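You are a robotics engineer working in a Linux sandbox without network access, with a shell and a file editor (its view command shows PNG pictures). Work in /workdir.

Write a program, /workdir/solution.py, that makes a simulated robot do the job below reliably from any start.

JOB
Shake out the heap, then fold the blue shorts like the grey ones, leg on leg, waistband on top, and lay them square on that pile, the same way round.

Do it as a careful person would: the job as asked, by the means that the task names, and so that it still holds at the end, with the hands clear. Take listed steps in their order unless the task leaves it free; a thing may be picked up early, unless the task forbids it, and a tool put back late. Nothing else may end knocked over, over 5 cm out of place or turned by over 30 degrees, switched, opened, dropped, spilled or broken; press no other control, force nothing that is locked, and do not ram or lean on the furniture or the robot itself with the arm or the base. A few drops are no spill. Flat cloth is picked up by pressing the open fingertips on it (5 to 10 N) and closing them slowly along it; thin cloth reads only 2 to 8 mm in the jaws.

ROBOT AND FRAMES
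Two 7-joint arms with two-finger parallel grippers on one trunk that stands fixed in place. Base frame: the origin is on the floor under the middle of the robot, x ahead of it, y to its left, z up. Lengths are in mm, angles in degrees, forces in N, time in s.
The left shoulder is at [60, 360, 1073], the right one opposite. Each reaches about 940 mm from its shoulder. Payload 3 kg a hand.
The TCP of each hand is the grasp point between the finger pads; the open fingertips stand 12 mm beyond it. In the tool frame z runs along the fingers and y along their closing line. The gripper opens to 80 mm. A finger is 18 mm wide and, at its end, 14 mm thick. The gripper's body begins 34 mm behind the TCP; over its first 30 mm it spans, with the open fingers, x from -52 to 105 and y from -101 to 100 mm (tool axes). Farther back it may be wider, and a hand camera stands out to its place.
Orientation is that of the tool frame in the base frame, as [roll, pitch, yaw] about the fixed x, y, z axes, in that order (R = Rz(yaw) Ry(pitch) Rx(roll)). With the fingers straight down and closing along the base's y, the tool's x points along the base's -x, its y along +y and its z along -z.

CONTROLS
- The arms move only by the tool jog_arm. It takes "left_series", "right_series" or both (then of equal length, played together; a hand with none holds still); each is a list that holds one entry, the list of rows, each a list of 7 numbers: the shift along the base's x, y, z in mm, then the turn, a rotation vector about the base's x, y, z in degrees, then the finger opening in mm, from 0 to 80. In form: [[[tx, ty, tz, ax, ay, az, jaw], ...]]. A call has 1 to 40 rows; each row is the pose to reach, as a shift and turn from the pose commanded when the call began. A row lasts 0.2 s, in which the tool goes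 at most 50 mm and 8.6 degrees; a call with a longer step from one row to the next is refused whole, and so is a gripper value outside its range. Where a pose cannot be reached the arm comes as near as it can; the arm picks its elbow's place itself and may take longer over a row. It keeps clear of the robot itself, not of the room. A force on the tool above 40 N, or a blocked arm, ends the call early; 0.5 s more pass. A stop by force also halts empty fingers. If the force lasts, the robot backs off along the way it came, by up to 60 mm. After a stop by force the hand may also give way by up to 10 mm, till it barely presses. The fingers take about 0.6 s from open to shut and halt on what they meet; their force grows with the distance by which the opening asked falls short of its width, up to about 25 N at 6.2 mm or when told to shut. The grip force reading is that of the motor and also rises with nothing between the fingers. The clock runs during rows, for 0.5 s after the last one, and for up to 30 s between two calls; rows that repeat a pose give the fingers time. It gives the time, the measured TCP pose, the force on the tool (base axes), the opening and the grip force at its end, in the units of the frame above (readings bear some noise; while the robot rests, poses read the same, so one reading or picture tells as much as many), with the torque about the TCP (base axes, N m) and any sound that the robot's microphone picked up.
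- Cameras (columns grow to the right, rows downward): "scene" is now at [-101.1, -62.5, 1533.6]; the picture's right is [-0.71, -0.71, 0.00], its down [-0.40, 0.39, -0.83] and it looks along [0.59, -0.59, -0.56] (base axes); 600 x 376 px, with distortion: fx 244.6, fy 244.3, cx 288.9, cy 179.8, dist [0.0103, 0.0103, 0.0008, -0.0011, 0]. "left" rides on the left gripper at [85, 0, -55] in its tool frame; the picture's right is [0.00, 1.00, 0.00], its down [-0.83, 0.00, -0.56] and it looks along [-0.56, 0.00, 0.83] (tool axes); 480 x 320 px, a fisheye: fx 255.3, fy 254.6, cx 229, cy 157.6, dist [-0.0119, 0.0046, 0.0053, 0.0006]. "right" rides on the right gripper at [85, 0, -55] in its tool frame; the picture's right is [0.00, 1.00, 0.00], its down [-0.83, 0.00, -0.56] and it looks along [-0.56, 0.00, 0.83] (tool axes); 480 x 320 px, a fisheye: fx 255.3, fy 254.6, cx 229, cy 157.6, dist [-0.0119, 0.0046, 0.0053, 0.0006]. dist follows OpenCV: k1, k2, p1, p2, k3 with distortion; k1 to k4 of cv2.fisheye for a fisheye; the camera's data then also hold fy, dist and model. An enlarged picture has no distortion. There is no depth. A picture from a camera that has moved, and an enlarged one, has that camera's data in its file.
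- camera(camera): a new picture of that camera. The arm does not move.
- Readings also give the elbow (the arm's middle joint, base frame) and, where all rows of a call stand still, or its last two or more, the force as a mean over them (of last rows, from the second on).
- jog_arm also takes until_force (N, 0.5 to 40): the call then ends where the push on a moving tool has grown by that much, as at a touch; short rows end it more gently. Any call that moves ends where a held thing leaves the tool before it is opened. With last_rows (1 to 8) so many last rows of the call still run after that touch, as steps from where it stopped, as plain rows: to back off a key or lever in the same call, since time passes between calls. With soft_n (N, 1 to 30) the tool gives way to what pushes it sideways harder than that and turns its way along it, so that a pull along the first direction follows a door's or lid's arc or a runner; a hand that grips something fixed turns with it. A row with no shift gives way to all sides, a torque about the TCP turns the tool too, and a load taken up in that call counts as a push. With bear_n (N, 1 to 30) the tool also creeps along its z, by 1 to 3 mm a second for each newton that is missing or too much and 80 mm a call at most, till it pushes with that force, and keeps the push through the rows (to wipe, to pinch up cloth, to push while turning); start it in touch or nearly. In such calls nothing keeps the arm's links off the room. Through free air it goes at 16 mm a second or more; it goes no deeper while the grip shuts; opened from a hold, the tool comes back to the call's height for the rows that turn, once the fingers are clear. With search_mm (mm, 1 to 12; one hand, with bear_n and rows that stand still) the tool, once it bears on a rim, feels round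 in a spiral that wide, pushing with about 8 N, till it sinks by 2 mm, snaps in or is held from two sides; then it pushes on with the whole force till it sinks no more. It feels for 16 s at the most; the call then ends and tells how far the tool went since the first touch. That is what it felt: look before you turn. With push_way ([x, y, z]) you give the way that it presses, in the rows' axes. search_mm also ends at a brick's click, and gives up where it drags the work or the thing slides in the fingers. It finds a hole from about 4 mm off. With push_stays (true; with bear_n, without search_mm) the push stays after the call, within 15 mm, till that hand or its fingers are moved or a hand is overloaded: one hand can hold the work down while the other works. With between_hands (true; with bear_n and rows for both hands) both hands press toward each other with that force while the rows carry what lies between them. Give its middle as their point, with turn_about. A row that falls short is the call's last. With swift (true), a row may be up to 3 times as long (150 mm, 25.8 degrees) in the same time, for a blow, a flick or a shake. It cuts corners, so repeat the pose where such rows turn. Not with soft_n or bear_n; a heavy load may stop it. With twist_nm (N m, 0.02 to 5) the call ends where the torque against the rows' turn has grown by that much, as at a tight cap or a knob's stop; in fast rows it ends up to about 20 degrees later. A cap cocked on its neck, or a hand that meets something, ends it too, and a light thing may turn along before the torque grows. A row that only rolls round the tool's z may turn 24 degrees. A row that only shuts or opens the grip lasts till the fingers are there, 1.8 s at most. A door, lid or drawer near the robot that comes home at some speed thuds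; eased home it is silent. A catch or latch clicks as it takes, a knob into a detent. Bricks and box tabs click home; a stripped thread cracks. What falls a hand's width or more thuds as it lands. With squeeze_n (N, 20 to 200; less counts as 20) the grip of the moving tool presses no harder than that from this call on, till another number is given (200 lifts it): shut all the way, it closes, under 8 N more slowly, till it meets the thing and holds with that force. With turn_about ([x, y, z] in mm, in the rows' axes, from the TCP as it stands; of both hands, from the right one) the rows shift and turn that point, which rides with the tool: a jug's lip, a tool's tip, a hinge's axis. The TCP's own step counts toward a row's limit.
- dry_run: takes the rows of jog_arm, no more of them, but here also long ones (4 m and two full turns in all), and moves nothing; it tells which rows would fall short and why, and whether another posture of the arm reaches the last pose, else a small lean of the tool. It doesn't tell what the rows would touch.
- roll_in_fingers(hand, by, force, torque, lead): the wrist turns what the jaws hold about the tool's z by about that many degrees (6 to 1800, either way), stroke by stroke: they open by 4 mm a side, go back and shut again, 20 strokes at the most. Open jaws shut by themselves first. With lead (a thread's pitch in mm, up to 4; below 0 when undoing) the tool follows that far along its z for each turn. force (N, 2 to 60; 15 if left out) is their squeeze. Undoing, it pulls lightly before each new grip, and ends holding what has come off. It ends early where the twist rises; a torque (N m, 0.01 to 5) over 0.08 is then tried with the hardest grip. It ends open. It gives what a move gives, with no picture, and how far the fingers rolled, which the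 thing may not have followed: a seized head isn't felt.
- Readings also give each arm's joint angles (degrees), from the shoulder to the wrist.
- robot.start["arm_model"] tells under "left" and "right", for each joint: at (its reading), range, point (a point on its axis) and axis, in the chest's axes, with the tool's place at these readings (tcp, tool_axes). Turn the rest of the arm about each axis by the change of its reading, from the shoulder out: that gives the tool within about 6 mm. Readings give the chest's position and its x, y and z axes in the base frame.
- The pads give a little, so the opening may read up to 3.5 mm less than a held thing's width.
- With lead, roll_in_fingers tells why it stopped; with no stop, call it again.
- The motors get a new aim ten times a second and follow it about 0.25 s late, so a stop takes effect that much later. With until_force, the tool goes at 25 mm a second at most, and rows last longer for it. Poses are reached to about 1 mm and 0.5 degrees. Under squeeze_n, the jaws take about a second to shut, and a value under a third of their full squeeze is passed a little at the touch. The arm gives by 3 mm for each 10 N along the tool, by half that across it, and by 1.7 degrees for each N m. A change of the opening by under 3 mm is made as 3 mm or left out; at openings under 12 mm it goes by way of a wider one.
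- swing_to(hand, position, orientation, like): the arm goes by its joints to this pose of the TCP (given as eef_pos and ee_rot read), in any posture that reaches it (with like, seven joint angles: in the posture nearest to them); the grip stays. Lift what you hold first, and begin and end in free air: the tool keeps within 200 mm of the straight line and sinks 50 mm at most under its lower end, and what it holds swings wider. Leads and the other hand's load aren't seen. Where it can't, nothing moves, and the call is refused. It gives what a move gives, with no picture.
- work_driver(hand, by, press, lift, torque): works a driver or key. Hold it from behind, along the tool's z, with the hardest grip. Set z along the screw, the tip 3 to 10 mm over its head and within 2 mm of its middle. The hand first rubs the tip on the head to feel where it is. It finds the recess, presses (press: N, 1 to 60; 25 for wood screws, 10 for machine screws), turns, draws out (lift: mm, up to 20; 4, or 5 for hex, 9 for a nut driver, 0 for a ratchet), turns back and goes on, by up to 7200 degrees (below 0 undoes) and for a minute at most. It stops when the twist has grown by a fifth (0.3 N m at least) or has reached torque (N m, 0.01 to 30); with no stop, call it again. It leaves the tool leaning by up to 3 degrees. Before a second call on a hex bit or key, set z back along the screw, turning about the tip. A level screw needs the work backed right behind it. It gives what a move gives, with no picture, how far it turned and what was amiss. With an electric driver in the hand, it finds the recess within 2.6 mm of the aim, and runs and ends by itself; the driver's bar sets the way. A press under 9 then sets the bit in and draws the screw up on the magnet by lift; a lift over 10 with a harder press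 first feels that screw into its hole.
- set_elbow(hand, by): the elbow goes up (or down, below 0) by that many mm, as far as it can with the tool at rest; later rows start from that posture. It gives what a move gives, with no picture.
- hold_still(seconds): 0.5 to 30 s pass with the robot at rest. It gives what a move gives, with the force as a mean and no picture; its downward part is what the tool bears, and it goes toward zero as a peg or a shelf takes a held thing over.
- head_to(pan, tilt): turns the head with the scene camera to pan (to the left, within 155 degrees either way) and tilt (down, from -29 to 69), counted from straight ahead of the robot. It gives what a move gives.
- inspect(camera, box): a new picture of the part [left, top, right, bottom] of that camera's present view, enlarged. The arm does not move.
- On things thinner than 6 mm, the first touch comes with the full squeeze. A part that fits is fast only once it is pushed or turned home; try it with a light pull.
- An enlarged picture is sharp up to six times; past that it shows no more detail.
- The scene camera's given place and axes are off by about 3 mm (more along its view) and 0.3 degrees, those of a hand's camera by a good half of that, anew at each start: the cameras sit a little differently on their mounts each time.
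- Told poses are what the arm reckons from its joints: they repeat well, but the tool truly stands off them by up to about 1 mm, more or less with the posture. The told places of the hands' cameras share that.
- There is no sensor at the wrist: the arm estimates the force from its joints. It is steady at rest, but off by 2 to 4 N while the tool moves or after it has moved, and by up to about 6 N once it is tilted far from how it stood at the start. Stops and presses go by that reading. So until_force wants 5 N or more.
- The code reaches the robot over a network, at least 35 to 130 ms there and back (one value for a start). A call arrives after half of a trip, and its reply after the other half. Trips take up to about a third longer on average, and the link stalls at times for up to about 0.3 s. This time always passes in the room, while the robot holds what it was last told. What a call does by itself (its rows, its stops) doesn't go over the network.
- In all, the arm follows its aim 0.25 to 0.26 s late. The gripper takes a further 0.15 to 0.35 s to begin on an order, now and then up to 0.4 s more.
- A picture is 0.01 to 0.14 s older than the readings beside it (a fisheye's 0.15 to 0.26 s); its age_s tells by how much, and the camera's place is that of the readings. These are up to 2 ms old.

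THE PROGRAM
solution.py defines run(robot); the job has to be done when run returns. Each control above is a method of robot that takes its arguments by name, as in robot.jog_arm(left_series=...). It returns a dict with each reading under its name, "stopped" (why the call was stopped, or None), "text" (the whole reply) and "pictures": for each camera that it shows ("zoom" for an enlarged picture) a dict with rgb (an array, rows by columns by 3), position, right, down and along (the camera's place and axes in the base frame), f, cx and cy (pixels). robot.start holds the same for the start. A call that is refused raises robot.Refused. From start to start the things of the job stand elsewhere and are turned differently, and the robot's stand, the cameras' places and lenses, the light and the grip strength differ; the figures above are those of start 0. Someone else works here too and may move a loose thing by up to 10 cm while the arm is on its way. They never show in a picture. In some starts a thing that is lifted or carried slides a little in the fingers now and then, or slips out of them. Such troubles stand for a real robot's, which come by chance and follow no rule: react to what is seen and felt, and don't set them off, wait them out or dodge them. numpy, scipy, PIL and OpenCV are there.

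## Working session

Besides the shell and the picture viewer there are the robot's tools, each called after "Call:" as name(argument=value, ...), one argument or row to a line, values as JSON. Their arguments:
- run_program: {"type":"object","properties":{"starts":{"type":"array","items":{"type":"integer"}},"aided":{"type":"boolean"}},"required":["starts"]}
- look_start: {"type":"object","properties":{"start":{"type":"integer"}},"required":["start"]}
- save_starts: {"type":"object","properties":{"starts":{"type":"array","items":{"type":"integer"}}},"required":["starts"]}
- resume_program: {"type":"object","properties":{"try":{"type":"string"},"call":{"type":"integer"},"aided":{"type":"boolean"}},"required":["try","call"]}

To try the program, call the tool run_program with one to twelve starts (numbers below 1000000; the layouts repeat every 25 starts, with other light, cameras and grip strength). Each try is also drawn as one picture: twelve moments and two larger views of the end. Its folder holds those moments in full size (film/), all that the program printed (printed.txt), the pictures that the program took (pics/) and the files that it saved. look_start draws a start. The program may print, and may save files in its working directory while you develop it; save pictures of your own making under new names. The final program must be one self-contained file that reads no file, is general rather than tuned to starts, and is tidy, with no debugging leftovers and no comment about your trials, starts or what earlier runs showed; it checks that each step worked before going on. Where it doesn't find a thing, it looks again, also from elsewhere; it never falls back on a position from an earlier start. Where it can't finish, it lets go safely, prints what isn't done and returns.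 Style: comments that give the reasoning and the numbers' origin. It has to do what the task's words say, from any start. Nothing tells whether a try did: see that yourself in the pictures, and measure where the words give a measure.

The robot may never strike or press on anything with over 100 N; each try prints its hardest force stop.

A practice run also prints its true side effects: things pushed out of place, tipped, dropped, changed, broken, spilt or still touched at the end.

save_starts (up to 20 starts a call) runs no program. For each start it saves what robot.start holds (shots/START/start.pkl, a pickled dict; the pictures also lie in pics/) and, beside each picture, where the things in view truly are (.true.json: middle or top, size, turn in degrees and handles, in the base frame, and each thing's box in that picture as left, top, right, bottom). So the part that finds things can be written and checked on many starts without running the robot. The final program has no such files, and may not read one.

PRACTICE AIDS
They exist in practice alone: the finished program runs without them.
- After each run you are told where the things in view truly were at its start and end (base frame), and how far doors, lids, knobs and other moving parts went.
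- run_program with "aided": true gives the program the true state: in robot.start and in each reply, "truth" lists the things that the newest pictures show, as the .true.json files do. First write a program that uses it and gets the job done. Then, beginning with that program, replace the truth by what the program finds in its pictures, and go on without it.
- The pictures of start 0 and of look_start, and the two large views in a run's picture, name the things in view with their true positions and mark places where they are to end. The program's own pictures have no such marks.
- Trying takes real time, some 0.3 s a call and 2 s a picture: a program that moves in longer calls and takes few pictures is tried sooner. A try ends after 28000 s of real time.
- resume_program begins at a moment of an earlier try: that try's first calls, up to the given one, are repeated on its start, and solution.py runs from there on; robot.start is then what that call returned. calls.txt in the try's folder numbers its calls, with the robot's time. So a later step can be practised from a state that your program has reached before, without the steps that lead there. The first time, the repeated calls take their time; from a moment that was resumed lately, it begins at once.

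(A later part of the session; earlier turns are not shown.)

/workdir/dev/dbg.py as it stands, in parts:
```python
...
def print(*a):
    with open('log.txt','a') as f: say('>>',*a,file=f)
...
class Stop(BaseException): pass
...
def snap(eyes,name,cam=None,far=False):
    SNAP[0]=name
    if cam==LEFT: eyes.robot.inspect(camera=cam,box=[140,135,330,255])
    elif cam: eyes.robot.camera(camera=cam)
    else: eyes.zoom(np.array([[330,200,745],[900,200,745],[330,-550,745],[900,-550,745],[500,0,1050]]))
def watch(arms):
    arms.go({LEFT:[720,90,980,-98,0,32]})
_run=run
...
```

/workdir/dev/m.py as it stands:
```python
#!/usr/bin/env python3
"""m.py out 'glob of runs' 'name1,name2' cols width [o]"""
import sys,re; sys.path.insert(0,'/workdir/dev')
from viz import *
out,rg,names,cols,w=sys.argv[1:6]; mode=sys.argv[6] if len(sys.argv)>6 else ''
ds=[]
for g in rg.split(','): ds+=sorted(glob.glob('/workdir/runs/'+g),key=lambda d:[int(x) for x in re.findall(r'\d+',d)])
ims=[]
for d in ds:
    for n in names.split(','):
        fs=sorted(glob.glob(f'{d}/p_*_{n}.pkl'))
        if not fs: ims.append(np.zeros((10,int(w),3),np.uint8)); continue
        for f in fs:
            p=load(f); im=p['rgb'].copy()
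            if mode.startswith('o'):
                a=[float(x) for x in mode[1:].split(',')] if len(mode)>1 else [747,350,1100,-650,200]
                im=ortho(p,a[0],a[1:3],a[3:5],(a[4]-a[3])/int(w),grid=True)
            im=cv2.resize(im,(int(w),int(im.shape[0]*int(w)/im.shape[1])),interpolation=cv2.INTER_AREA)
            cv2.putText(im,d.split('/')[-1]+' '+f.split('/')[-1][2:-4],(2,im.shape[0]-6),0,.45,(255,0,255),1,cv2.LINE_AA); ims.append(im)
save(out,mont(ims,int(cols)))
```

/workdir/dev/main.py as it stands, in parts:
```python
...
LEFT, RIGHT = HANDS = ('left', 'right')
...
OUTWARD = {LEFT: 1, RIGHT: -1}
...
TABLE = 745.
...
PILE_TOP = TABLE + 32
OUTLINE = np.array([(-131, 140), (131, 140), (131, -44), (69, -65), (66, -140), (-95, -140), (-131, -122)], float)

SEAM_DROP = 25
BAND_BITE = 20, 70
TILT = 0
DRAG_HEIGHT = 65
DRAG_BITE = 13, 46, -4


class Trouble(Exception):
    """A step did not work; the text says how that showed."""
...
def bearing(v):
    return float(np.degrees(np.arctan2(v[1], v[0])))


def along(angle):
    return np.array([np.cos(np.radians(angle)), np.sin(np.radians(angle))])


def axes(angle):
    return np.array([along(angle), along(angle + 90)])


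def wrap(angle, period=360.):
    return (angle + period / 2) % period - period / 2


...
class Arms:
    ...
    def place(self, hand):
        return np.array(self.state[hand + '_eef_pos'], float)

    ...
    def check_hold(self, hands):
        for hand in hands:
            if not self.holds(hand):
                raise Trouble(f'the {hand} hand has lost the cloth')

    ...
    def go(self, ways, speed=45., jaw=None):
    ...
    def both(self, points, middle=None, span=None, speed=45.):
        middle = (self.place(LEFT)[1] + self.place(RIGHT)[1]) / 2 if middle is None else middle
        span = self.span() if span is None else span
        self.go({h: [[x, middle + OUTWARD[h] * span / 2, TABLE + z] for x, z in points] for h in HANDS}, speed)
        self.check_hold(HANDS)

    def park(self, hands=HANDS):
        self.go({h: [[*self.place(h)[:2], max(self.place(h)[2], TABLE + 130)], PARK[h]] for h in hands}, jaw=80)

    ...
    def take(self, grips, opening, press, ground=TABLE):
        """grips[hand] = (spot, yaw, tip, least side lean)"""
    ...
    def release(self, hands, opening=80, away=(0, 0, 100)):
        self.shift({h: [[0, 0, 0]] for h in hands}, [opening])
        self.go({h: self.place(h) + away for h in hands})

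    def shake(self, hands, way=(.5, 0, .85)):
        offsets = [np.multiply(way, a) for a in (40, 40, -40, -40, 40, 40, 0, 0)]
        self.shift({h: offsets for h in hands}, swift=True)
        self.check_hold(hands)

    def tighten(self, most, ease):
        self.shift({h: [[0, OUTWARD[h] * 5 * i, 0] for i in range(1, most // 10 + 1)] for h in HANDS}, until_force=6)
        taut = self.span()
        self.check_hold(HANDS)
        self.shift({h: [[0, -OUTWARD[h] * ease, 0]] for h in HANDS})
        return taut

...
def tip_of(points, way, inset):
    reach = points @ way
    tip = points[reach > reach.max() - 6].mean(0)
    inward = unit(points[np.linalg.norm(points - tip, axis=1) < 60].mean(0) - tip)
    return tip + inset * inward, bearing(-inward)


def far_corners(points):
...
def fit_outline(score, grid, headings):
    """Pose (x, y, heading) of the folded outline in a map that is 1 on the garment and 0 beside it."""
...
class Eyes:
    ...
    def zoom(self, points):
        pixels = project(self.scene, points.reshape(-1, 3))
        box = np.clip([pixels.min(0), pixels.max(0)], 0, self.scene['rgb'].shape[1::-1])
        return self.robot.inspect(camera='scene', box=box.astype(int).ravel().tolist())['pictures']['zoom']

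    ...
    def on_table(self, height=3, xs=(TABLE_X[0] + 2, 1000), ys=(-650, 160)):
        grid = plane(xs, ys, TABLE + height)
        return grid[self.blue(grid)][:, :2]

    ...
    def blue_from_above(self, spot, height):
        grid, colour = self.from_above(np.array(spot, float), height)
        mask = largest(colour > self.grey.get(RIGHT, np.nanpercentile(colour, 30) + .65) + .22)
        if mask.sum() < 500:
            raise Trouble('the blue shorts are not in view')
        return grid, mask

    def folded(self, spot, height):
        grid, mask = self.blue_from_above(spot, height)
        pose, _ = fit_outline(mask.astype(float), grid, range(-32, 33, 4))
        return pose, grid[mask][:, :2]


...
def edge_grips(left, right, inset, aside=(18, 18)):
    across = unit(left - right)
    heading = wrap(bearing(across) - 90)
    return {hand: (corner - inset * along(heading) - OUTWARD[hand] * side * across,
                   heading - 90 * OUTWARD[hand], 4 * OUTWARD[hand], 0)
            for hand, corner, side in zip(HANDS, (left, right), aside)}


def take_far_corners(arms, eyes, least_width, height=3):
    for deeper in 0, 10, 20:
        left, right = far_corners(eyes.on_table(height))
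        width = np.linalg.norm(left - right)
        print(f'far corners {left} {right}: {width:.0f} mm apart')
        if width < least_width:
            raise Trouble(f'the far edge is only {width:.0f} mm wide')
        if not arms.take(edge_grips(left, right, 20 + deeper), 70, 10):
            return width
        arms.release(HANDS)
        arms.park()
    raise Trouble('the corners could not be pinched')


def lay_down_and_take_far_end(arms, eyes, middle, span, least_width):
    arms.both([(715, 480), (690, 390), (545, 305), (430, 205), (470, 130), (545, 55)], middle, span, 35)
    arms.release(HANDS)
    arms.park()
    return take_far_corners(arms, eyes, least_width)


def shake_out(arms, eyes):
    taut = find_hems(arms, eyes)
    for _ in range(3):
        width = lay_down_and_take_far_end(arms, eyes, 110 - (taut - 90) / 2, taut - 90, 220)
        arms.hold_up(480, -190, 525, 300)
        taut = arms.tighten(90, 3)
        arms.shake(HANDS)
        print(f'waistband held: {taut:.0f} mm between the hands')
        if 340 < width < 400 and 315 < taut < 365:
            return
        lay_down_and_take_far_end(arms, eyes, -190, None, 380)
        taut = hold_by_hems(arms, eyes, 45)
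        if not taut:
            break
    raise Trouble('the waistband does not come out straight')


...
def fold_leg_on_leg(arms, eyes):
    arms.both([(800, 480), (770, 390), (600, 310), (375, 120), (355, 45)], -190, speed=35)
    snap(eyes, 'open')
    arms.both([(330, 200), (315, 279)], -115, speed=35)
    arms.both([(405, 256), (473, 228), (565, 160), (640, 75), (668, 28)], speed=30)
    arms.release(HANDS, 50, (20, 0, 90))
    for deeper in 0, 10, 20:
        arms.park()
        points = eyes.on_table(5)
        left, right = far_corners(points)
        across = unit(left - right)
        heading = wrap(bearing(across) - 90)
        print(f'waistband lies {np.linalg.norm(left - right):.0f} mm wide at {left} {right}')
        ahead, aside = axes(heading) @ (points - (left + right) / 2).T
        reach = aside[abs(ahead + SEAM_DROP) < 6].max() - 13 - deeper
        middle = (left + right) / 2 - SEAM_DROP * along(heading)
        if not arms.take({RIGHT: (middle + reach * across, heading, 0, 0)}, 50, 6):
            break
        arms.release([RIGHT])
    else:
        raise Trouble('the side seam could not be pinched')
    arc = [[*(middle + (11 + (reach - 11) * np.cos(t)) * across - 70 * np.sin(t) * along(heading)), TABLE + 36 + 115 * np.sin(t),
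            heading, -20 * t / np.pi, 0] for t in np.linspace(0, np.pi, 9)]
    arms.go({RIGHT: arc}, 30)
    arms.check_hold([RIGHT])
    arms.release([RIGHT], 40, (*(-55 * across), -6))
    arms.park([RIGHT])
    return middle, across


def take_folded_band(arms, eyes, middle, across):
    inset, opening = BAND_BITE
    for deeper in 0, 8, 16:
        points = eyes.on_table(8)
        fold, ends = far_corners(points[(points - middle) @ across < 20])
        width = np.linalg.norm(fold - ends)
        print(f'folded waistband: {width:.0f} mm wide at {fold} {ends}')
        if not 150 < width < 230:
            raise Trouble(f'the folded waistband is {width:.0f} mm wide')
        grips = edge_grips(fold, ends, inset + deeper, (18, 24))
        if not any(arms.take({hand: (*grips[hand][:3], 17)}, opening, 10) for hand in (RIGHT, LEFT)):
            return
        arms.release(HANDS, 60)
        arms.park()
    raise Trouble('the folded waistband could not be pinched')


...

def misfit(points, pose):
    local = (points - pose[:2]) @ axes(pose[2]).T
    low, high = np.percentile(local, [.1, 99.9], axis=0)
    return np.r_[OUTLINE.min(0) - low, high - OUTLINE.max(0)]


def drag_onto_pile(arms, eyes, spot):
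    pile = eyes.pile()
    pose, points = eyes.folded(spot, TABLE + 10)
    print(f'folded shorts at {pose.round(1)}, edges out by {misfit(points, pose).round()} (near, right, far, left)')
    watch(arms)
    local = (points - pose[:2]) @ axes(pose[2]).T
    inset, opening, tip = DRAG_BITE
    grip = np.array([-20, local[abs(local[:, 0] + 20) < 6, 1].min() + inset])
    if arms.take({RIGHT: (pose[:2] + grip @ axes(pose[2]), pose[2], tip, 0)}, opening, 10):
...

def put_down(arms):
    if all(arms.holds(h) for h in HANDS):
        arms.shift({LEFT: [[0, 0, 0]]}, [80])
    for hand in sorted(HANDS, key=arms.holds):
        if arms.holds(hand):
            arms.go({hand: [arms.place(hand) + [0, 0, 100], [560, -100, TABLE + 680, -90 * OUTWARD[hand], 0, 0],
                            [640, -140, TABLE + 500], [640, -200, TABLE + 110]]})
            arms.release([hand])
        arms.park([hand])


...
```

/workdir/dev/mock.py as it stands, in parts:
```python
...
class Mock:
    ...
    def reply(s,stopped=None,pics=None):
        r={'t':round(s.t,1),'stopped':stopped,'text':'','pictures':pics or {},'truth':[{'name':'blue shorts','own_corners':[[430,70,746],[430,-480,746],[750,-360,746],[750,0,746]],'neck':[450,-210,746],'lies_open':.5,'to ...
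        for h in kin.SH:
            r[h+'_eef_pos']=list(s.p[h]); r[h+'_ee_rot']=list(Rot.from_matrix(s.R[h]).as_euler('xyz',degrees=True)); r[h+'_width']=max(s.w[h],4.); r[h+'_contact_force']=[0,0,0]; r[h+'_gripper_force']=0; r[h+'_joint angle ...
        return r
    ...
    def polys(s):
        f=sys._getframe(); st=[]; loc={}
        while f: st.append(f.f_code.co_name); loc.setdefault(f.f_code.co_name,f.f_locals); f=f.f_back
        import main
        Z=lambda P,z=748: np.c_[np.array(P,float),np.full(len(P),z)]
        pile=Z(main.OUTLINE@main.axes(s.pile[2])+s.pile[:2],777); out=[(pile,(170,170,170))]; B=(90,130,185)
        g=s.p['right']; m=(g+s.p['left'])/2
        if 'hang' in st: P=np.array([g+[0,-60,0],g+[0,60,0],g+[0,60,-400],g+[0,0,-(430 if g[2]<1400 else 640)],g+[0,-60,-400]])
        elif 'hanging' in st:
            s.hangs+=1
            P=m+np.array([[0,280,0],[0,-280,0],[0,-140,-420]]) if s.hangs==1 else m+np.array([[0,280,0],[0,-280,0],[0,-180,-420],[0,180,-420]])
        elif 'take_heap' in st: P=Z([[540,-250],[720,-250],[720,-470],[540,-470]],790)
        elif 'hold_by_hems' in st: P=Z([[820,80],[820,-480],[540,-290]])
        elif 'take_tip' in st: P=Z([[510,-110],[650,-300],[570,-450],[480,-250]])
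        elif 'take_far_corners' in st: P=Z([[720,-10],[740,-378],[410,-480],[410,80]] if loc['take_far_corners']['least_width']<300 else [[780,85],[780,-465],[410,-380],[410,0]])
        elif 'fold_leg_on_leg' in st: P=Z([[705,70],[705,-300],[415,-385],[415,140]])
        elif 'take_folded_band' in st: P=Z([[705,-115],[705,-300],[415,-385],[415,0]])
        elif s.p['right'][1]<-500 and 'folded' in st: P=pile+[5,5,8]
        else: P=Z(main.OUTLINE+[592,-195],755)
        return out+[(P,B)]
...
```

View /workdir/v1.png

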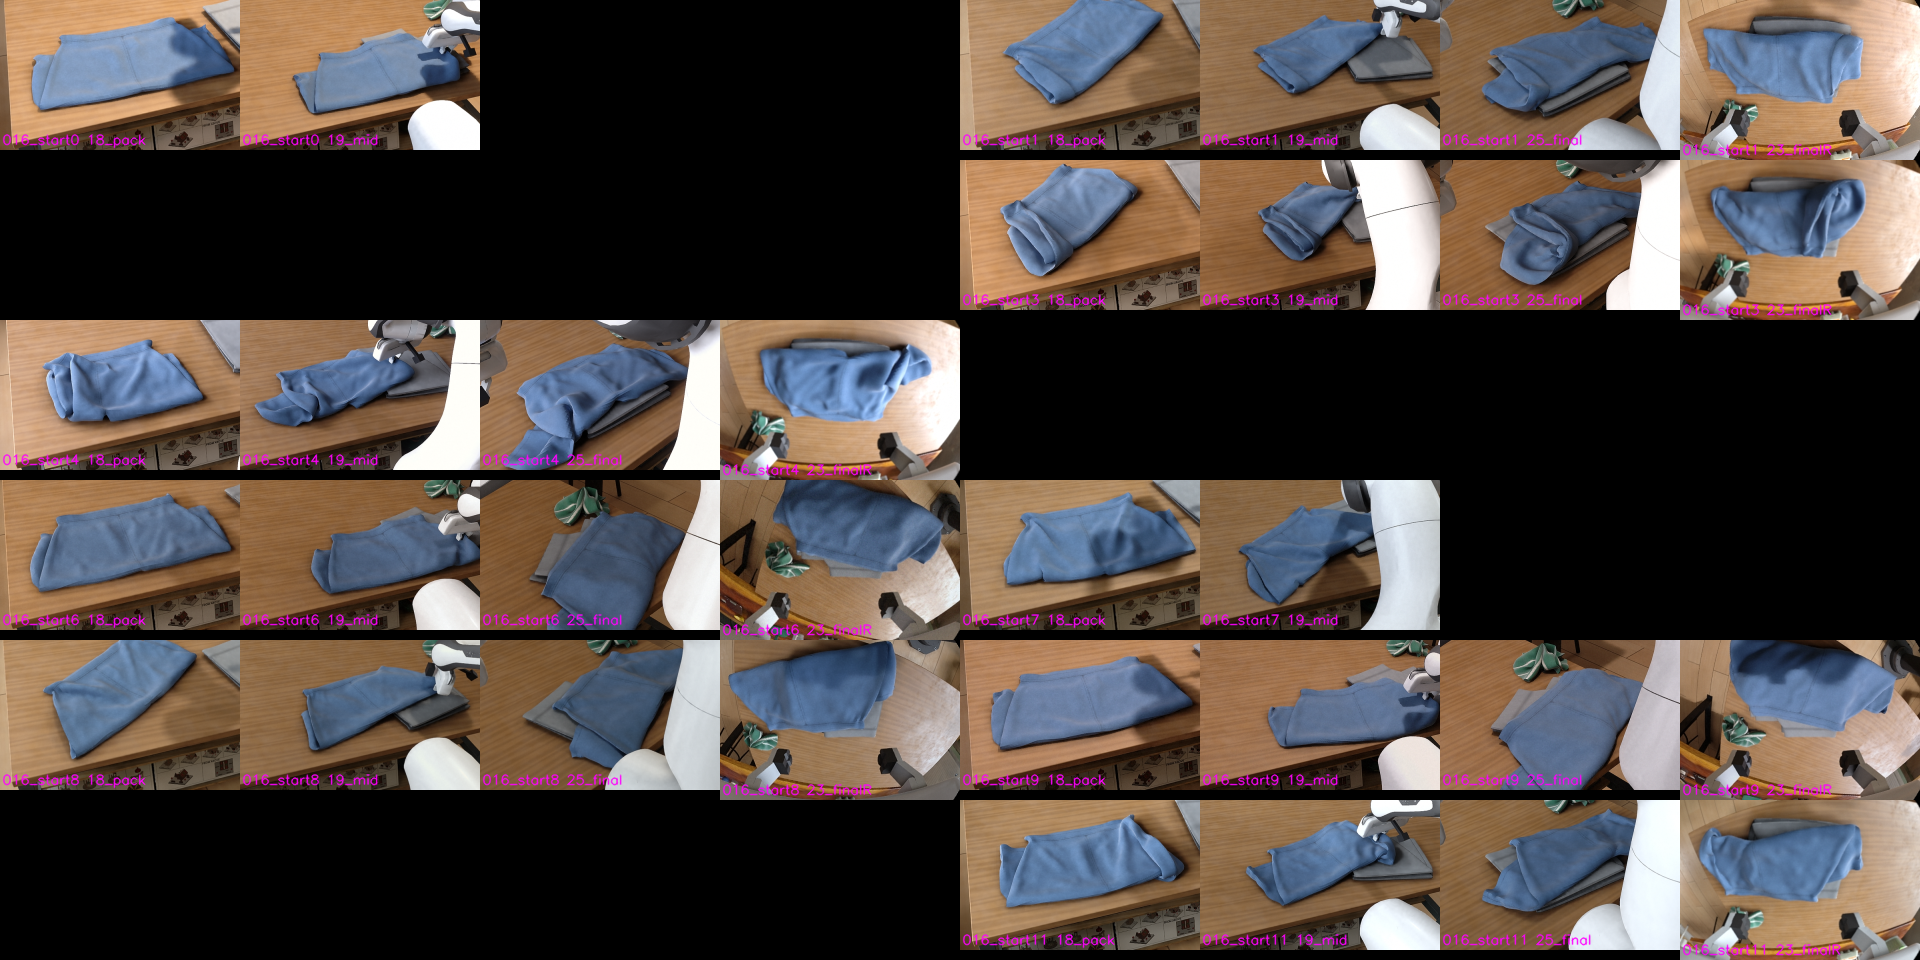

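```bash
cd /workdir; python3 dev/m.py v1.png '012*' wfoldz,strip,finalR 9 215; grep -n "def " runs/012_start0/solution.py | tail -12; tail -45 runs/012_start0/solution.py
```

```text
163:def start_index(robot,table):
167:def hang_length(b,h,name):
174:def hang2(b,name):
180:def shake(b,hs,amp=60,n=3,ax=(0,0,1)):
183:def stretch(b,start,z,x,mid,most=240,force=6,ease=5):
192:def both(b,pts,dy=0,**kw):
196:def unfold(b,k):
230:def on_pile(b,u,v):
232:def pile_view(b,name):
235:def finish(b):
239:def run(robot):
262:    def edge(y): return pts[np.abs(pts[:,1]-y)<6,0].max()
    if v==0:
        both(b,[(450,TZ+35),(760,TZ+35),(845,TZ+55)],speed=25); b.table_view('flat')
        both(b,[(600,1050),(400,1000),(378,TZ+45)])
    both(b,[(450,TZ+35),(690,TZ+35),(725,TZ+22)],speed=25,dy=5-b.pos(L)[1]); b.st('dragged')
    c,d=b.pos(L),b.pos(R); m=(c+d)/2; r=(c[1]-d[1])/2
    b.release([L],w=50,up=80); b.go(left=[560,260,1000,-90]); b.table_view('part')
    y0=b.yaw[R]
    b.go(speed=30,right=[[m[0]-25*np.sin(t),m[1]-r*np.cos(t),TZ+26+.75*r*np.sin(t),y0-min(np.degrees(t),y0+72)] for t in np.linspace(0,np.pi,9)[1:]]); b.st('folded')
    b.release([R],w=50,up=80); b.go(right=[620,-400,1000,90])
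    p=b.table_view('wfold'); b.zoom([[x,y,TZ] for x in(560,820) for y in(90,-260)],'wfoldz')
    pts=b.cloth(p); far=pts[pts[:,0]>np.percentile(pts[:,0],99.5)-55]
    yl,yr=far[:,1].max(),far[:,1].min(); print('  band',yl,yr)
    def edge(y): return pts[np.abs(pts[:,1]-y)<6,0].max()
    if v==0:
        y=yr+.58*(yl-yr); LEAN[R]=np.array([6,0.]); b.pinch(right=(edge(y)-16,y,90,55)); LEAN[R]=np.zeros(2)
        a=b.pile['yaw']+90; far=on_pile(b,100,45)
        b.go(right=[[620,y,1000,90],[560,-250,1290,0],[560,-300,1290,a-90]]); shake(b,[R],amp=30,n=2); hang_length(b,R,'strip')
        Z=777
        b.go(speed=25,right=[[*on_pile(b,u,45),Z+z,a-90] for u,z in[(130,510),(110,440),(0,350),(-100,265),(-100,245),(0,170),(90,70),(116,38)]]); b.st('laid')
        return finish(b)
    LEAN[L]=np.array([5,12.]); LEAN[R]=np.array([5,-12.])
    b.pinch(left=(edge(yl-20)-16,yl-18,-90,55),right=(edge(yr+20)-16,yr+18,90,55))
    LEAN[L]=np.array([0,12.]); LEAN[R]=np.array([0,-12.])
    stretch(b,150,1270,480,-130,most=50,ease=2)
    shake(b,HANDS,amp=40,n=2,ax=(.5,0,.85)); b.st('shaken'); hang2(b,'strip')
    both(b,EDGE); b.zoom([[x,y,z] for x in(330,600) for y in(150,-550) for z in(300,800)],'edge2')
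    X=835
    both(b,[(450,TZ+35),(750,TZ+35),(X,TZ+55)],speed=25); b.st('dragged'); b.table_view('stripflat')
    both(b,[(X-90,TZ+150),(X-250,TZ+220),(X-400,TZ+140),(X-490,TZ+35)],speed=30); b.st('crossed')
    b.release(HANDS,w=50,up=100); LEAN[L]=np.zeros(2); LEAN[R]=np.zeros(2)
    b.go(left=[480,260,1000,-90],right=[560,-450,1000,90])
    p=b.table_view('pack'); b.zoom([[x,y,TZ] for x in(330,700) for y in(110,-300)],'packz')
    m=biggest(blue(top(p,TZ+12))&(GX>407)&(GY>-560)); pts=np.c_[GX[m],GY[m]]
    a=b.pile['yaw']+90; Z=777
    if v==1:
        far=pts[pts[:,0]>np.percentile(pts[:,0],99.5)-50]; yl,yr=far[:,1].max(),far[:,1].min(); y=yr+128; print('  fold',yl,yr)
        LEAN[R]=np.array([8,0.]); b.pinch(right=(pts[np.abs(pts[:,1]-y)<6,0].max()-20,y,90,70),z=TZ+15); LEAN[R]=np.zeros(2)
        g=b.pos(R); b.go(speed=30,right=[[g[0]-60,y,TZ+180,90],[g[0]-100,y,1100,90],[560,-300,1110,a-90]]); hang_length(b,R,'packhang')
        b.go(speed=25,right=[[*on_pile(b,u,22),Z+z,a-90] for u,z in[(170,310),(150,245),(20,150),(-80,65),(-115,35)]]); b.st('laid')
    else:
        t,d=tip_of(pts,unit([1,1]),30); print('  tip',t,d)
        b.pinch(right=(*t,az(d),75),z=TZ+15)
        g=b.pos(R); b.go(speed=30,right=[[g[0]-60,g[1]-60,TZ+200,45],[g[0]-80,g[1]-120,1190,45],[560,-300,1200,-100]]); hang_length(b,R,'packhang')
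        b.go(speed=25,right=[[*on_pile(b,u,u+22),Z+z,a-135] for u,z in[(150,420),(140,345),(20,200),(-80,80),(-116,35)]]); b.st('laid')
    finish(b)
```

View /workdir/v1.png

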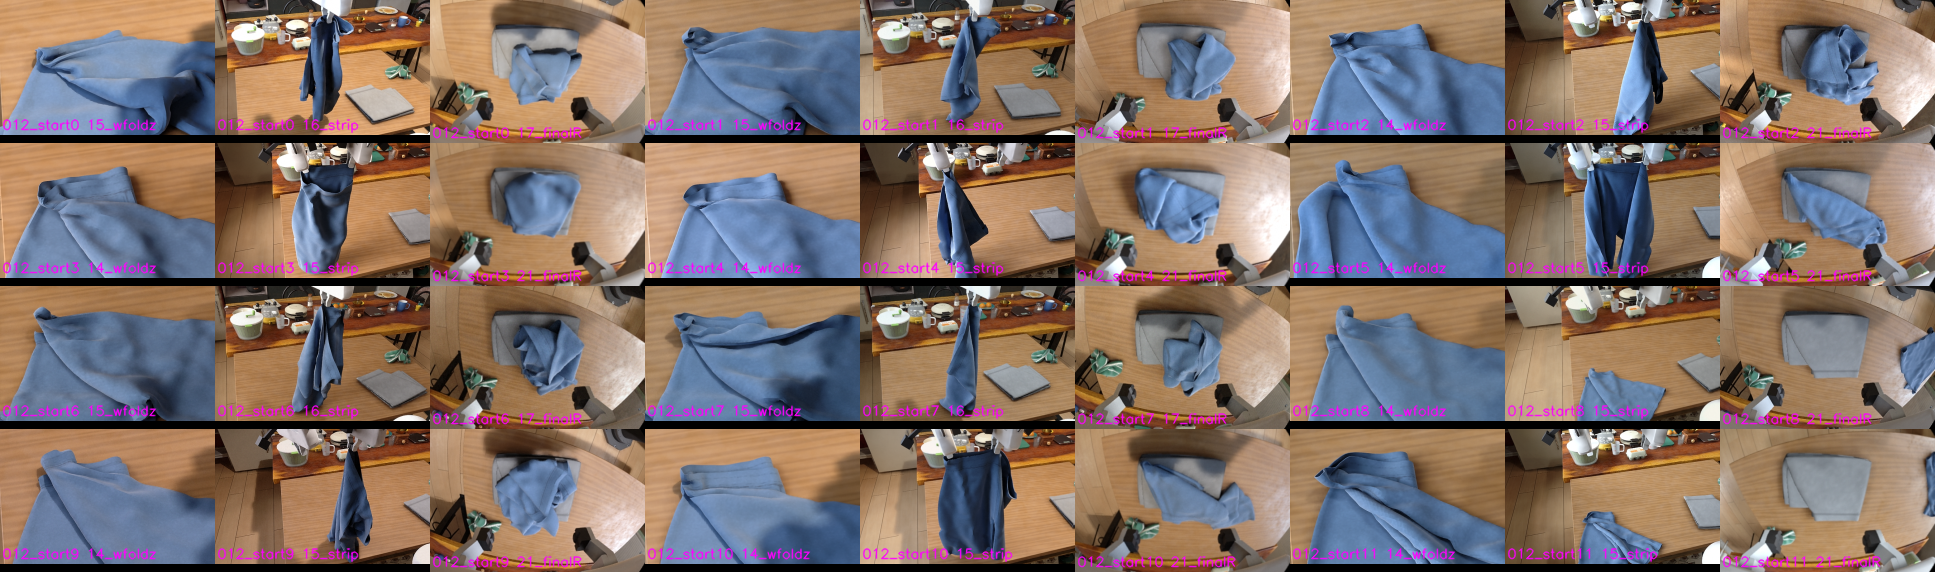

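```bash
cd /workdir; python3 dev/m.py v1.png '019*' foldlegonleg,takefoldedband 6 320 o750,330,830,-520,200; grep -h -A0 "PIC.*foldlegonleg\|PIC.*takefoldedband" runs/019*/log.txt | cut -c1-150; grep ">> trouble\|>> folded w" runs/019*/log.txt
```

```text
55   PIC 11 foldlegonleg ([[584, -414, 759], [537, 79, 746], [675, 61, 746], [687, -293, 763]], 'neck', [689.0, -109.0, 747.0], 'open', 0.56, 'top', 7
--
63   PIC 12 takefoldedband ([[584, -413, 759], [570, -238, 765], [678, -286, 787], [694, -283, 753]], 'neck', [693.0, -137.0, 768.0], 'open', 0.31, 't
--
55   PIC 11 foldlegonleg ([[582, -396, 761], [531, 85, 746], [689, 74, 748], [690, -298, 756]], 'neck', [697.0, -113.0, 747.0], 'open', 0.57, 'top', 7
--
63   PIC 12 takefoldedband ([[582, -395, 762], [558, 19, 788], [679, -297, 785], [701, -276, 752]], 'neck', [700.0, -125.0, 769.0], 'open', 0.4, 'top'
--
55   PIC 11 foldlegonleg ([[592, -407, 748], [558, 102, 733], [687, 71, 748], [695, -298, 759]], 'neck', [696.0, -116.0, 747.0], 'open', 0.58, 'top', 
--
63   PIC 12 takefoldedband ([[592, -407, 748], [646, 59, 758], [683, -291, 771], [703, -276, 757]], 'neck', [700.0, -125.0, 766.0], 'open', 0.42, 'top
--
55   PIC 11 foldlegonleg ([[615, -390, 752], [481, 105, 609], [684, 72, 747], [677, -294, 753]], 'neck', [687.0, -120.0, 747.0], 'open', 0.57, 'top', 
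--
63   PIC 12 takefoldedband ([[615, -389, 753], [610, 111, 757], [669, -278, 781], [682, -286, 753]], 'neck', [689.0, -116.0, 763.0], 'open', 0.42, 'to
--
55   PIC 11 foldlegonleg ([[573, -392, 746], [526, 73, 746], [690, 77, 749], [692, -292, 756]], 'neck', [697.0, -111.0, 747.0], 'open', 0.57, 'top', 7
--
63   PIC 12 takefoldedband ([[572, -392, 747], [560, -8, 772], [679, -309, 767], [701, -271, 754]], 'neck', [698.0, -134.0, 770.0], 'open', 0.39, 'top
--
55   PIC 11 foldlegonleg ([[603, -390, 759], [505, 57, 746], [687, 78, 751], [682, -291, 754]], 'neck', [687.0, -107.0, 747.0], 'open', 0.54, 'top', 7
--
63   PIC 12 takefoldedband ([[602, -390, 759], [548, -12, 783], [675, -295, 785], [689, -279, 753]], 'neck', [690.0, -130.0, 765.0], 'open', 0.39, 'to
--
55   PIC 11 foldlegonleg ([[598, -388, 760], [570, 93, 637], [690, 78, 751], [683, -295, 762]], 'neck', [691.0, -113.0, 747.0], 'open', 0.55, 'top', 7
--
63   PIC 12 takefoldedband ([[598, -387, 760], [646, 112, 758], [677, -282, 786], [692, -279, 755]], 'neck', [694.0, -118.0, 764.0], 'open', 0.42, 'to
--
55   PIC 11 foldlegonleg ([[538, -366, 746], [470, 110, 659], [664, 29, 746], [672, -265, 750]], 'neck', [739.0, -119.0, 747.0], 'open', 0.63, 'top', 
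--
63   PIC 12 takefoldedband ([[539, -365, 746], [573, 31, 761], [656, -214, 794], [680, -256, 749]], 'neck', [751.0, -124.0, 760.0], 'open', 0.41, 'top
--
55   PIC 11 foldlegonleg ([[576, -417, 757], [563, 102, 665], [689, 71, 750], [692, -302, 753]], 'neck', [700.0, -121.0, 747.0], 'open', 0.59, 'top', 
--
63   PIC 12 takefoldedband ([[576, -416, 757], [630, 96, 759], [675, -298, 783], [702, -286, 748]], 'neck', [704.0, -128.0, 767.0], 'open', 0.44, 'top
--
55   PIC 11 foldlegonleg ([[583, -385, 755], [548, 92, 654], [728, 36, 746], [735, -313, 757]], 'neck', [727.0, -143.0, 753.0], 'open', 0.57, 'top', 7
--
63   PIC 12 takefoldedband ([[583, -385, 755], [677, 47, 760], [728, -311, 774], [746, -307, 756]], 'neck', [743.0, -140.0, 763.0], 'open', 0.41, 'top
runs/019_start13/log.txt:>> folded waistband: 168 mm wide at [ 703. -134.] [ 707. -302.]
runs/019_start13/log.txt:>> folded waistband held: 126 mm between the hands
runs/019_start14/log.txt:>> folded waistband: 184 mm wide at [ 711. -120.] [ 709. -304.]
runs/019_start14/log.txt:>> folded waistband held: 141 mm between the hands
runs/019_start15/log.txt:>> folded waistband: 158 mm wide at [ 701. -116.] [ 705. -274.]
runs/019_start15/log.txt:>> folded waistband held: 114 mm between the hands
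runs/019_start16/log.txt:>> folded waistband: 281 mm wide at [ 705. -118.] [ 621. -386.]
runs/019_start16/log.txt:>> trouble: the folded waistband is 281 mm wide
runs/019_start17/log.txt:>> folded waistband: 188 mm wide at [ 711. -130.] [ 687. -316.]
runs/019_start17/log.txt:>> trouble: the cloth at [ 691. -146.] is out of the left hand's reach
runs/019_start18/log.txt:>> folded waistband: 180 mm wide at [ 707. -132.] [ 711. -312.]
runs/019_start18/log.txt:>> folded waistband held: 165 mm between the hands
runs/019_start20/log.txt:>> folded waistband: 174 mm wide at [ 707. -116.] [ 711. -290.]
runs/019_start20/log.txt:>> folded waistband held: 127 mm between the hands
runs/019_start21/log.txt:>> folded waistband: 187 mm wide at [ 757. -124.] [ 693. -300.]
runs/019_start21/log.txt:>> trouble: the cloth at [ 734. -135.] is out of the left hand's reach
runs/019_start22/log.txt:>> folded waistband: 178 mm wide at [ 717. -126.] [ 705. -304.]
runs/019_start22/log.txt:>> trouble: the cloth at [ 701. -143.] is out of the left hand's reach
runs/019_start23/log.txt:>> folded waistband: 162 mm wide at [ 743. -140.] [ 747. -302.]
runs/019_start23/log.txt:>> trouble: the cloth at [ 728. -158.] is out of the left hand's reach
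```

View /workdir/v1.png

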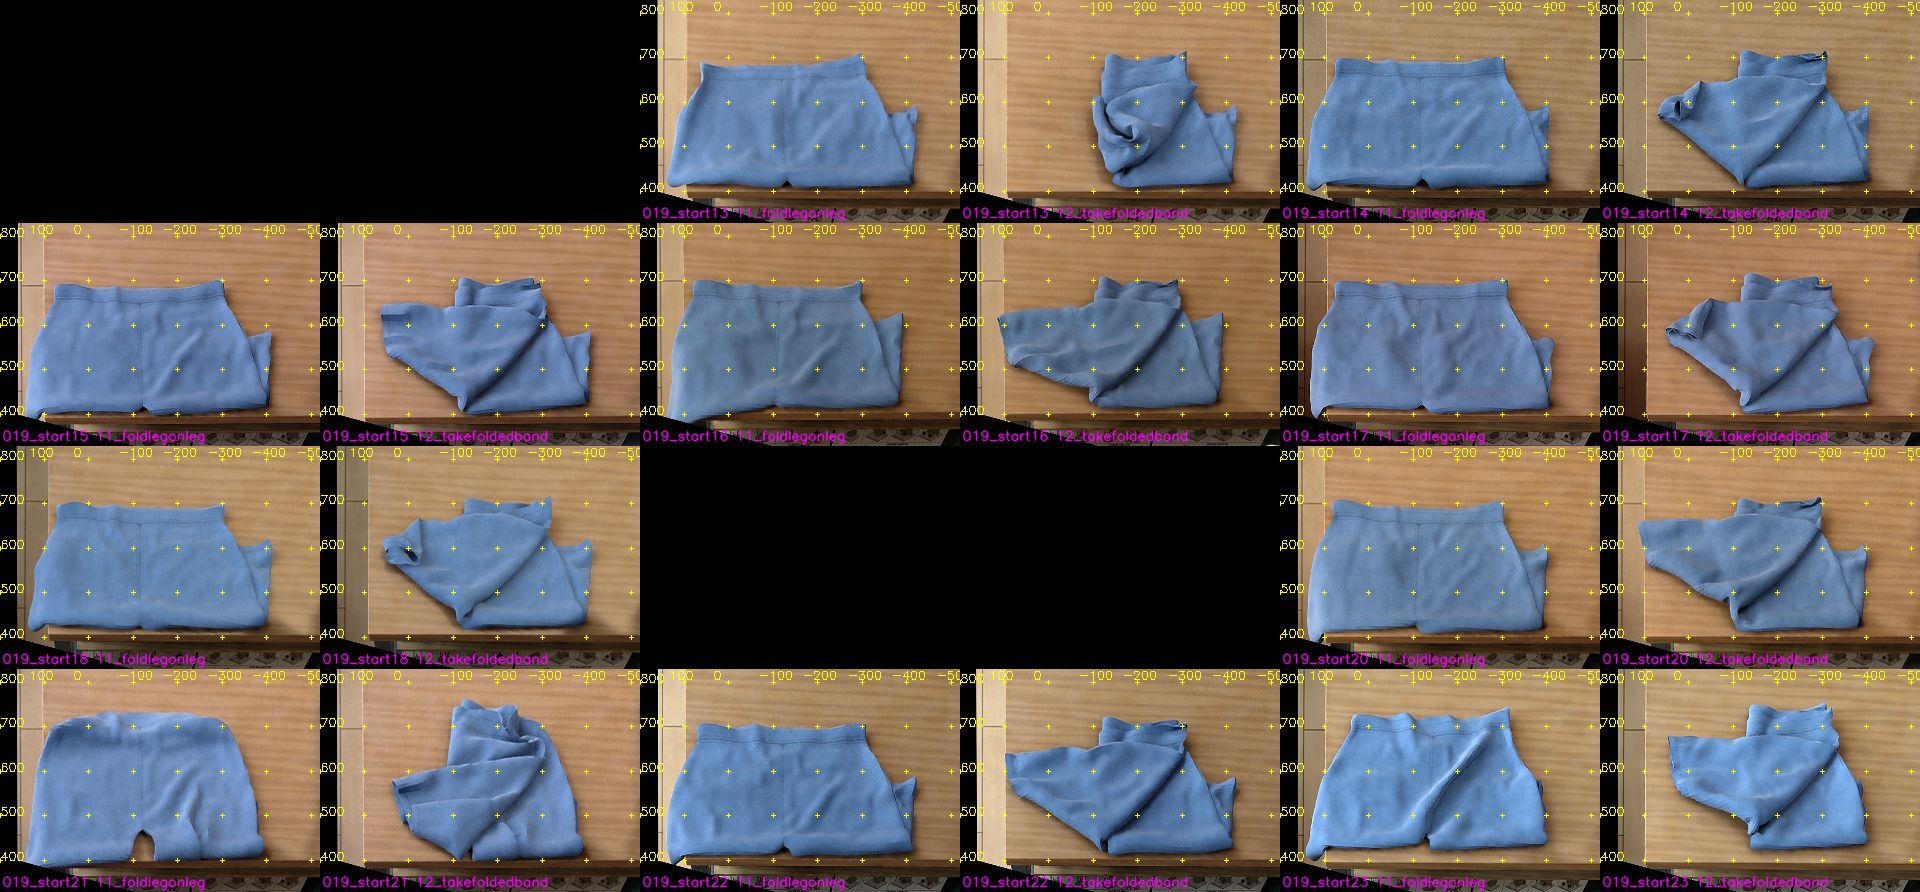

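```bash
cd /workdir; cp dev/main.py dev/main19.py; python3 - <<'EOF'
import re
s=open('dev/main.py').read()
s=s.replace("""SEAM_DROP = 25
BAND_BITE = 20, 70
TILT = 0
DRAG_HEIGHT = 65
DRAG_BITE = 13, 46, -4
""","""SEAM_DROP = 78
TILT = 12
FOLD_HEADING = 35
DRAG_HEIGHT = 65
DRAG_KIND = 0
""")
s=s.replace("""    def folded(self, spot, height):
        grid, mask = self.blue_from_above(spot, height)
        pose, _ = fit_outline(mask.astype(float), grid, range(-32, 33, 4))""","""    def folded(self, expected, height):
        grid, mask = self.blue_from_above(expected[:2], height)
        pose, _ = fit_outline(mask.astype(float), grid, expected[2] + np.arange(-32, 33, 4))""")
s=s.replace("""        left, right = far_corners(eyes.on_table(height))
        width = np.linalg.norm(left - right)
        print(f'far corners {left} {right}: {width:.0f} mm apart')
""","""        points = eyes.on_table(height)
        left, right = far_corners(points)
        width = np.linalg.norm(left - right)
        bulge = ((points - left) @ along(bearing(left - right) - 90)).max()
        print(f'far corners {left} {right}: {width:.0f} mm apart, edge bulges {bulge:.0f} mm')
""")
s=s.replace("""            return width
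        arms.release(HANDS)""","""            return width, bulge
        arms.release(HANDS)""")
s=s.replace("[(715, 480), (690, 390), (545, 305), (430, 205), (470, 130), (545, 55)]","[(765, 480), (700, 405), (545, 315), (430, 205), (470, 130), (545, 55)]")
s=s.replace("width = lay_down_and_take_far_end(arms, eyes, 110","width, bulge = lay_down_and_take_far_end(arms, eyes, 110")
s=s.replace("if 340 < width < 400 and 315 < taut < 365:","if 340 < width < 400 and 315 < taut < 365 and bulge < 25:")
s=s.replace("""    snap(eyes, 'open')
    arms.both([(330, 200), (315, 279)], -115, speed=35)
    arms.both([(405, 256), (473, 228), (565, 160), (640, 75), (668, 28)], speed=30)""","""    arms.both([(340, 200), (328, 279)], -112, speed=35)
    arms.both([(400, 256), (462, 228), (548, 160), (618, 75), (645, 28)], speed=30)""")
s=s.replace("""    return middle, across

""","""    return right, across

""")
a=s.index("def take_folded_band"); b=s.index("def misfit")
s=s[:a]+'''def take_folded_band(arms, eyes, corner, across):
    for deeper in 0, 8, 16:
        points = eyes.on_table(8)
        aside = (points - corner) @ across
        fold, ends = far_corners(points[(aside > -18) & (aside < 205)])
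        width = np.linalg.norm(fold - ends)
        print(f'folded waistband: {width:.0f} mm wide at {fold} {ends}')
        if not 150 < width < 215:
            raise Trouble(f'the folded waistband is {width:.0f} mm wide')
        grips = edge_grips(fold, ends, 22 + deeper, (18, 24))
        if not any(arms.take({hand: (*grips[hand][:3], 17)}, opening, 10) or arms.width(hand) < 4
                   for hand, opening in ((RIGHT, 76), (LEFT, 70))):
            return
        arms.release(HANDS, 60)
        arms.park()
    raise Trouble('the folded waistband could not be pinched')


def fold_across(arms, eyes):
    end = np.array([725, -30.])

    def carry(points, span, speed=45, heading=FOLD_HEADING):
        ways = {hand: [] for hand in HANDS}
        for ahead, height, tilt in points:
            cos, sin = along(tilt)
            for hand in HANDS:
                x, y, z = [ahead, -height * sin, height] + OUTWARD[hand] * span / 2 * np.array([sin * cos, cos * cos, sin])
                ways[hand].append([*(end + [x, y] @ axes(heading)), TABLE + z, heading - 90 * OUTWARD[hand] - tilt, 0, 17])
        arms.go(ways, speed)
        arms.check_hold(HANDS)

    arms.go({h: arms.place(h) + [-30, 0, 115] for h in HANDS})
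    span = np.linalg.norm((arms.place(LEFT) - arms.place(RIGHT))[:2]) - 4
    arms.go({h: [520, -110 + OUTWARD[h] * span / 2, TABLE + 525, -90 * OUTWARD[h], 0, 17] for h in HANDS})
    span = arms.tighten(40, 3) - 6
    print(f'folded waistband held: {span:.0f} mm between the hands')
    carry([(-180, 525, TILT)], span)
    arms.shake(HANDS, (*(.5 * along(FOLD_HEADING)), .85))
    carry([(70, 505, TILT)], span)
    snap(eyes, 'strip')
    carry([(70, 440, TILT), (30, 380, .85 * TILT), (-130, 300, .3 * TILT), (-335, 250, 0)], span, 30)
    carry([(-245, 230, 0), (-180, 205, 0), (-95, 145, 0), (-25, 70, 0), (0, 28, 0)], span, 25)
    arms.release(HANDS, 50, (*(20 * along(FOLD_HEADING)), 90))
    arms.park([LEFT])
    return np.r_[end + [-105, -35] @ axes(FOLD_HEADING), FOLD_HEADING]


'''+s[b:]
a=s.index("def drag_onto_pile"); b=s.index("def put_down")
s=s[:a]+'''def drag_onto_pile(arms, eyes, expected):
    pile = eyes.pile()
    pose, points = eyes.folded(expected, TABLE + 10)
    print(f'folded shorts at {pose.round(1)}, edges out by {misfit(points, pose).round()} (near, right, far, left)')
    watch(arms)
    local = (points - pose[:2]) @ axes(pose[2]).T
    if DRAG_KIND == 0:
        aside = local[local[:, 0] < local[:, 0].min() + 40, 1].min() + 32
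        grip, yaw, tip = np.array([local[abs(local[:, 1] - aside) < 8, 0].min() + 22, aside]), 90, 1
    else:
        grip, yaw, tip = tip_of(local, along(-140), 30)[0], -45, -1
    if arms.take({RIGHT: (pose[:2] + grip @ axes(pose[2]), pose[2] + yaw, 7 * tip, 0)}, 80, 10, TABLE + 10):
        raise Trouble('the folded shorts could not be pinched')
    arm = grip - [-20, 13]
    hitch = np.linalg.norm(arm) + 10300 / np.linalg.norm(arm)
    first, last = pose[2] + bearing(arm), pile[2] + bearing(arm)
    goal = pile[:2] + grip @ axes(pile[2])
    ends = [arms.place(RIGHT)[:2] - hitch * along(first), goal - (hitch + 70) * along(last)]
    length = np.linalg.norm(ends[1] - ends[0])
    curve = CubicHermiteSpline([0, 1], ends, [length * along(first), length * along(last)])
    way = []
    for t in np.linspace(0, 1, 17):
        turn = wrap(bearing(curve(t, 1)) - first)
        way.append([*(curve(t) + hitch * along(first + turn)), TABLE + DRAG_HEIGHT, pose[2] + yaw + turn, 20 * tip, 0])
    print('grip', grip.round(), 'lead', round(bearing(arm)), 'way', np.round(way)[::2, [0, 1, 3]].tolist())
    arms.go({RIGHT: way[:10]}, 20)
    snap(eyes, 'drag', LEFT)
    snap(eyes, 'drag')
    arms.go({RIGHT: way[10:14]}, 20)
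    snap(eyes, 'drag', LEFT)
    snap(eyes, 'drag')
    arms.go({RIGHT: way[14:] + [[*goal, PILE_TOP + 28]]}, 20)
    arms.check_hold([RIGHT])
    snap(eyes, 'drag', LEFT)
    arms.release([RIGHT], 60, (*(25 * along(last)), 110))
    pose, points = eyes.folded(pile, PILE_TOP + 8)
    print(f'on the pile: off by {(pose - pile).round(1)}, edges out by {misfit(points, pile).round()}')


'''+s[b:]
open('dev/main.py','w').write(s)
d=open('dev/dbg.py').read()
d=d.replace("else: eyes.zoom(np.array([[330,200,745]","elif name=='drag': eyes.zoom(np.array([[430,-200,745],[1000,-200,745],[430,-1000,745],[1000,-1000,745]]))\n    else: eyes.zoom(np.array([[330,200,745]")
d=d.replace("arms.go({LEFT:[720,90,980,-98,0,32]})","arms.go({LEFT:[720,130,980,-98,0,32]})")
open('dev/dbg.py','w').write(d)
m=open('dev/mock.py').read()
m=m.replace("P=Z(main.OUTLINE+[592,-195],755)","P=Z(main.OUTLINE@main.axes(loc['drag_onto_pile']['expected'][2])+loc['drag_onto_pile']['expected'][:2],755)")
m=m.replace("[[705,70],[705,-300],[415,-385],[415,140]]","[[680,70],[680,-300],[415,-385],[415,140]]").replace("[[705,-115],[705,-300],[415,-385],[415,0]]","[[685,-125],[685,-300],[415,-385],[415,0]]").replace("max(s.w[h],4.)","max(s.w[h],5.)")
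open('dev/mock.py','w').write(m)
EOF
cat > dev/v20.py <<'EOF'
def variant(k):
    k%=12
    return dict(DRAG_KIND=k%2,FOLD_HEADING=[40,25][k//2%2],DRAG_HEIGHT=[58,72,90][k//4])
def gate(tag,m,t):
    if tag=='take_heap' and t>70: raise Stop('restart')
    if tag in('hold_by_hems','hang_and_trail') and t>150: raise Stop('slow')
EOF
cat dev/main.py dev/dbg.py dev/v20.py > solution.py; rm -f /tmp/mock/*; python3 dev/mock.py 0 1 2 3 4 5; grep ">> grip\|>> folded shorts\|>> pile" /tmp/mock/log.txt
```

```text
CRASH for P,c in s.polys():
               ~~~~~~~^^
  File "/workdir/dev/mock.py", line 68, in polys
    else: P=Z(main.OUTLINE@main.axes(loc['drag_onto_pile']['expected'][2])+loc['drag_onto_pile']['expected'][:2],755)
                                     ~~~^^^^^^^^^^^^^^^^^^
KeyError: 'drag_onto_pile'

t 1 []
total 1 1
CRASH for P,c in s.polys():
               ~~~~~~~^^
  File "/workdir/dev/mock.py", line 68, in polys
    else: P=Z(main.OUTLINE@main.axes(loc['drag_onto_pile']['expected'][2])+loc['drag_onto_pile']['expected'][:2],755)
                                     ~~~^^^^^^^^^^^^^^^^^^
KeyError: 'drag_onto_pile'

t 1 []
total 1 1
CRASH for P,c in s.polys():
               ~~~~~~~^^
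  File "/workdir/dev/mock.py", line 68, in polys
    else: P=Z(main.OUTLINE@main.axes(loc['drag_onto_pile']['expected'][2])+loc['drag_onto_pile']['expected'][:2],755)
                                     ~~~^^^^^^^^^^^^^^^^^^
KeyError: 'drag_onto_pile'

t 1 []
total 1 1
CRASH for P,c in s.polys():
               ~~~~~~~^^
  File "/workdir/dev/mock.py", line 68, in polys
    else: P=Z(main.OUTLINE@main.axes(loc['drag_onto_pile']['expected'][2])+loc['drag_onto_pile']['expected'][:2],755)
                                     ~~~^^^^^^^^^^^^^^^^^^
KeyError: 'drag_onto_pile'

t 1 []
total 1 1
CRASH for P,c in s.polys():
               ~~~~~~~^^
  File "/workdir/dev/mock.py", line 68, in polys
    else: P=Z(main.OUTLINE@main.axes(loc['drag_onto_pile']['expected'][2])+loc['drag_onto_pile']['expected'][:2],755)
                                     ~~~^^^^^^^^^^^^^^^^^^
KeyError: 'drag_onto_pile'

t 1 []
total 1 1
CRASH for P,c in s.polys():
               ~~~~~~~^^
  File "/workdir/dev/mock.py", line 68, in polys
    else: P=Z(main.OUTLINE@main.axes(loc['drag_onto_pile']['expected'][2])+loc['drag_onto_pile']['expected'][:2],755)
                                     ~~~^^^^^^^^^^^^^^^^^^
KeyError: 'drag_onto_pile'

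t 1 []
total 1 1
```

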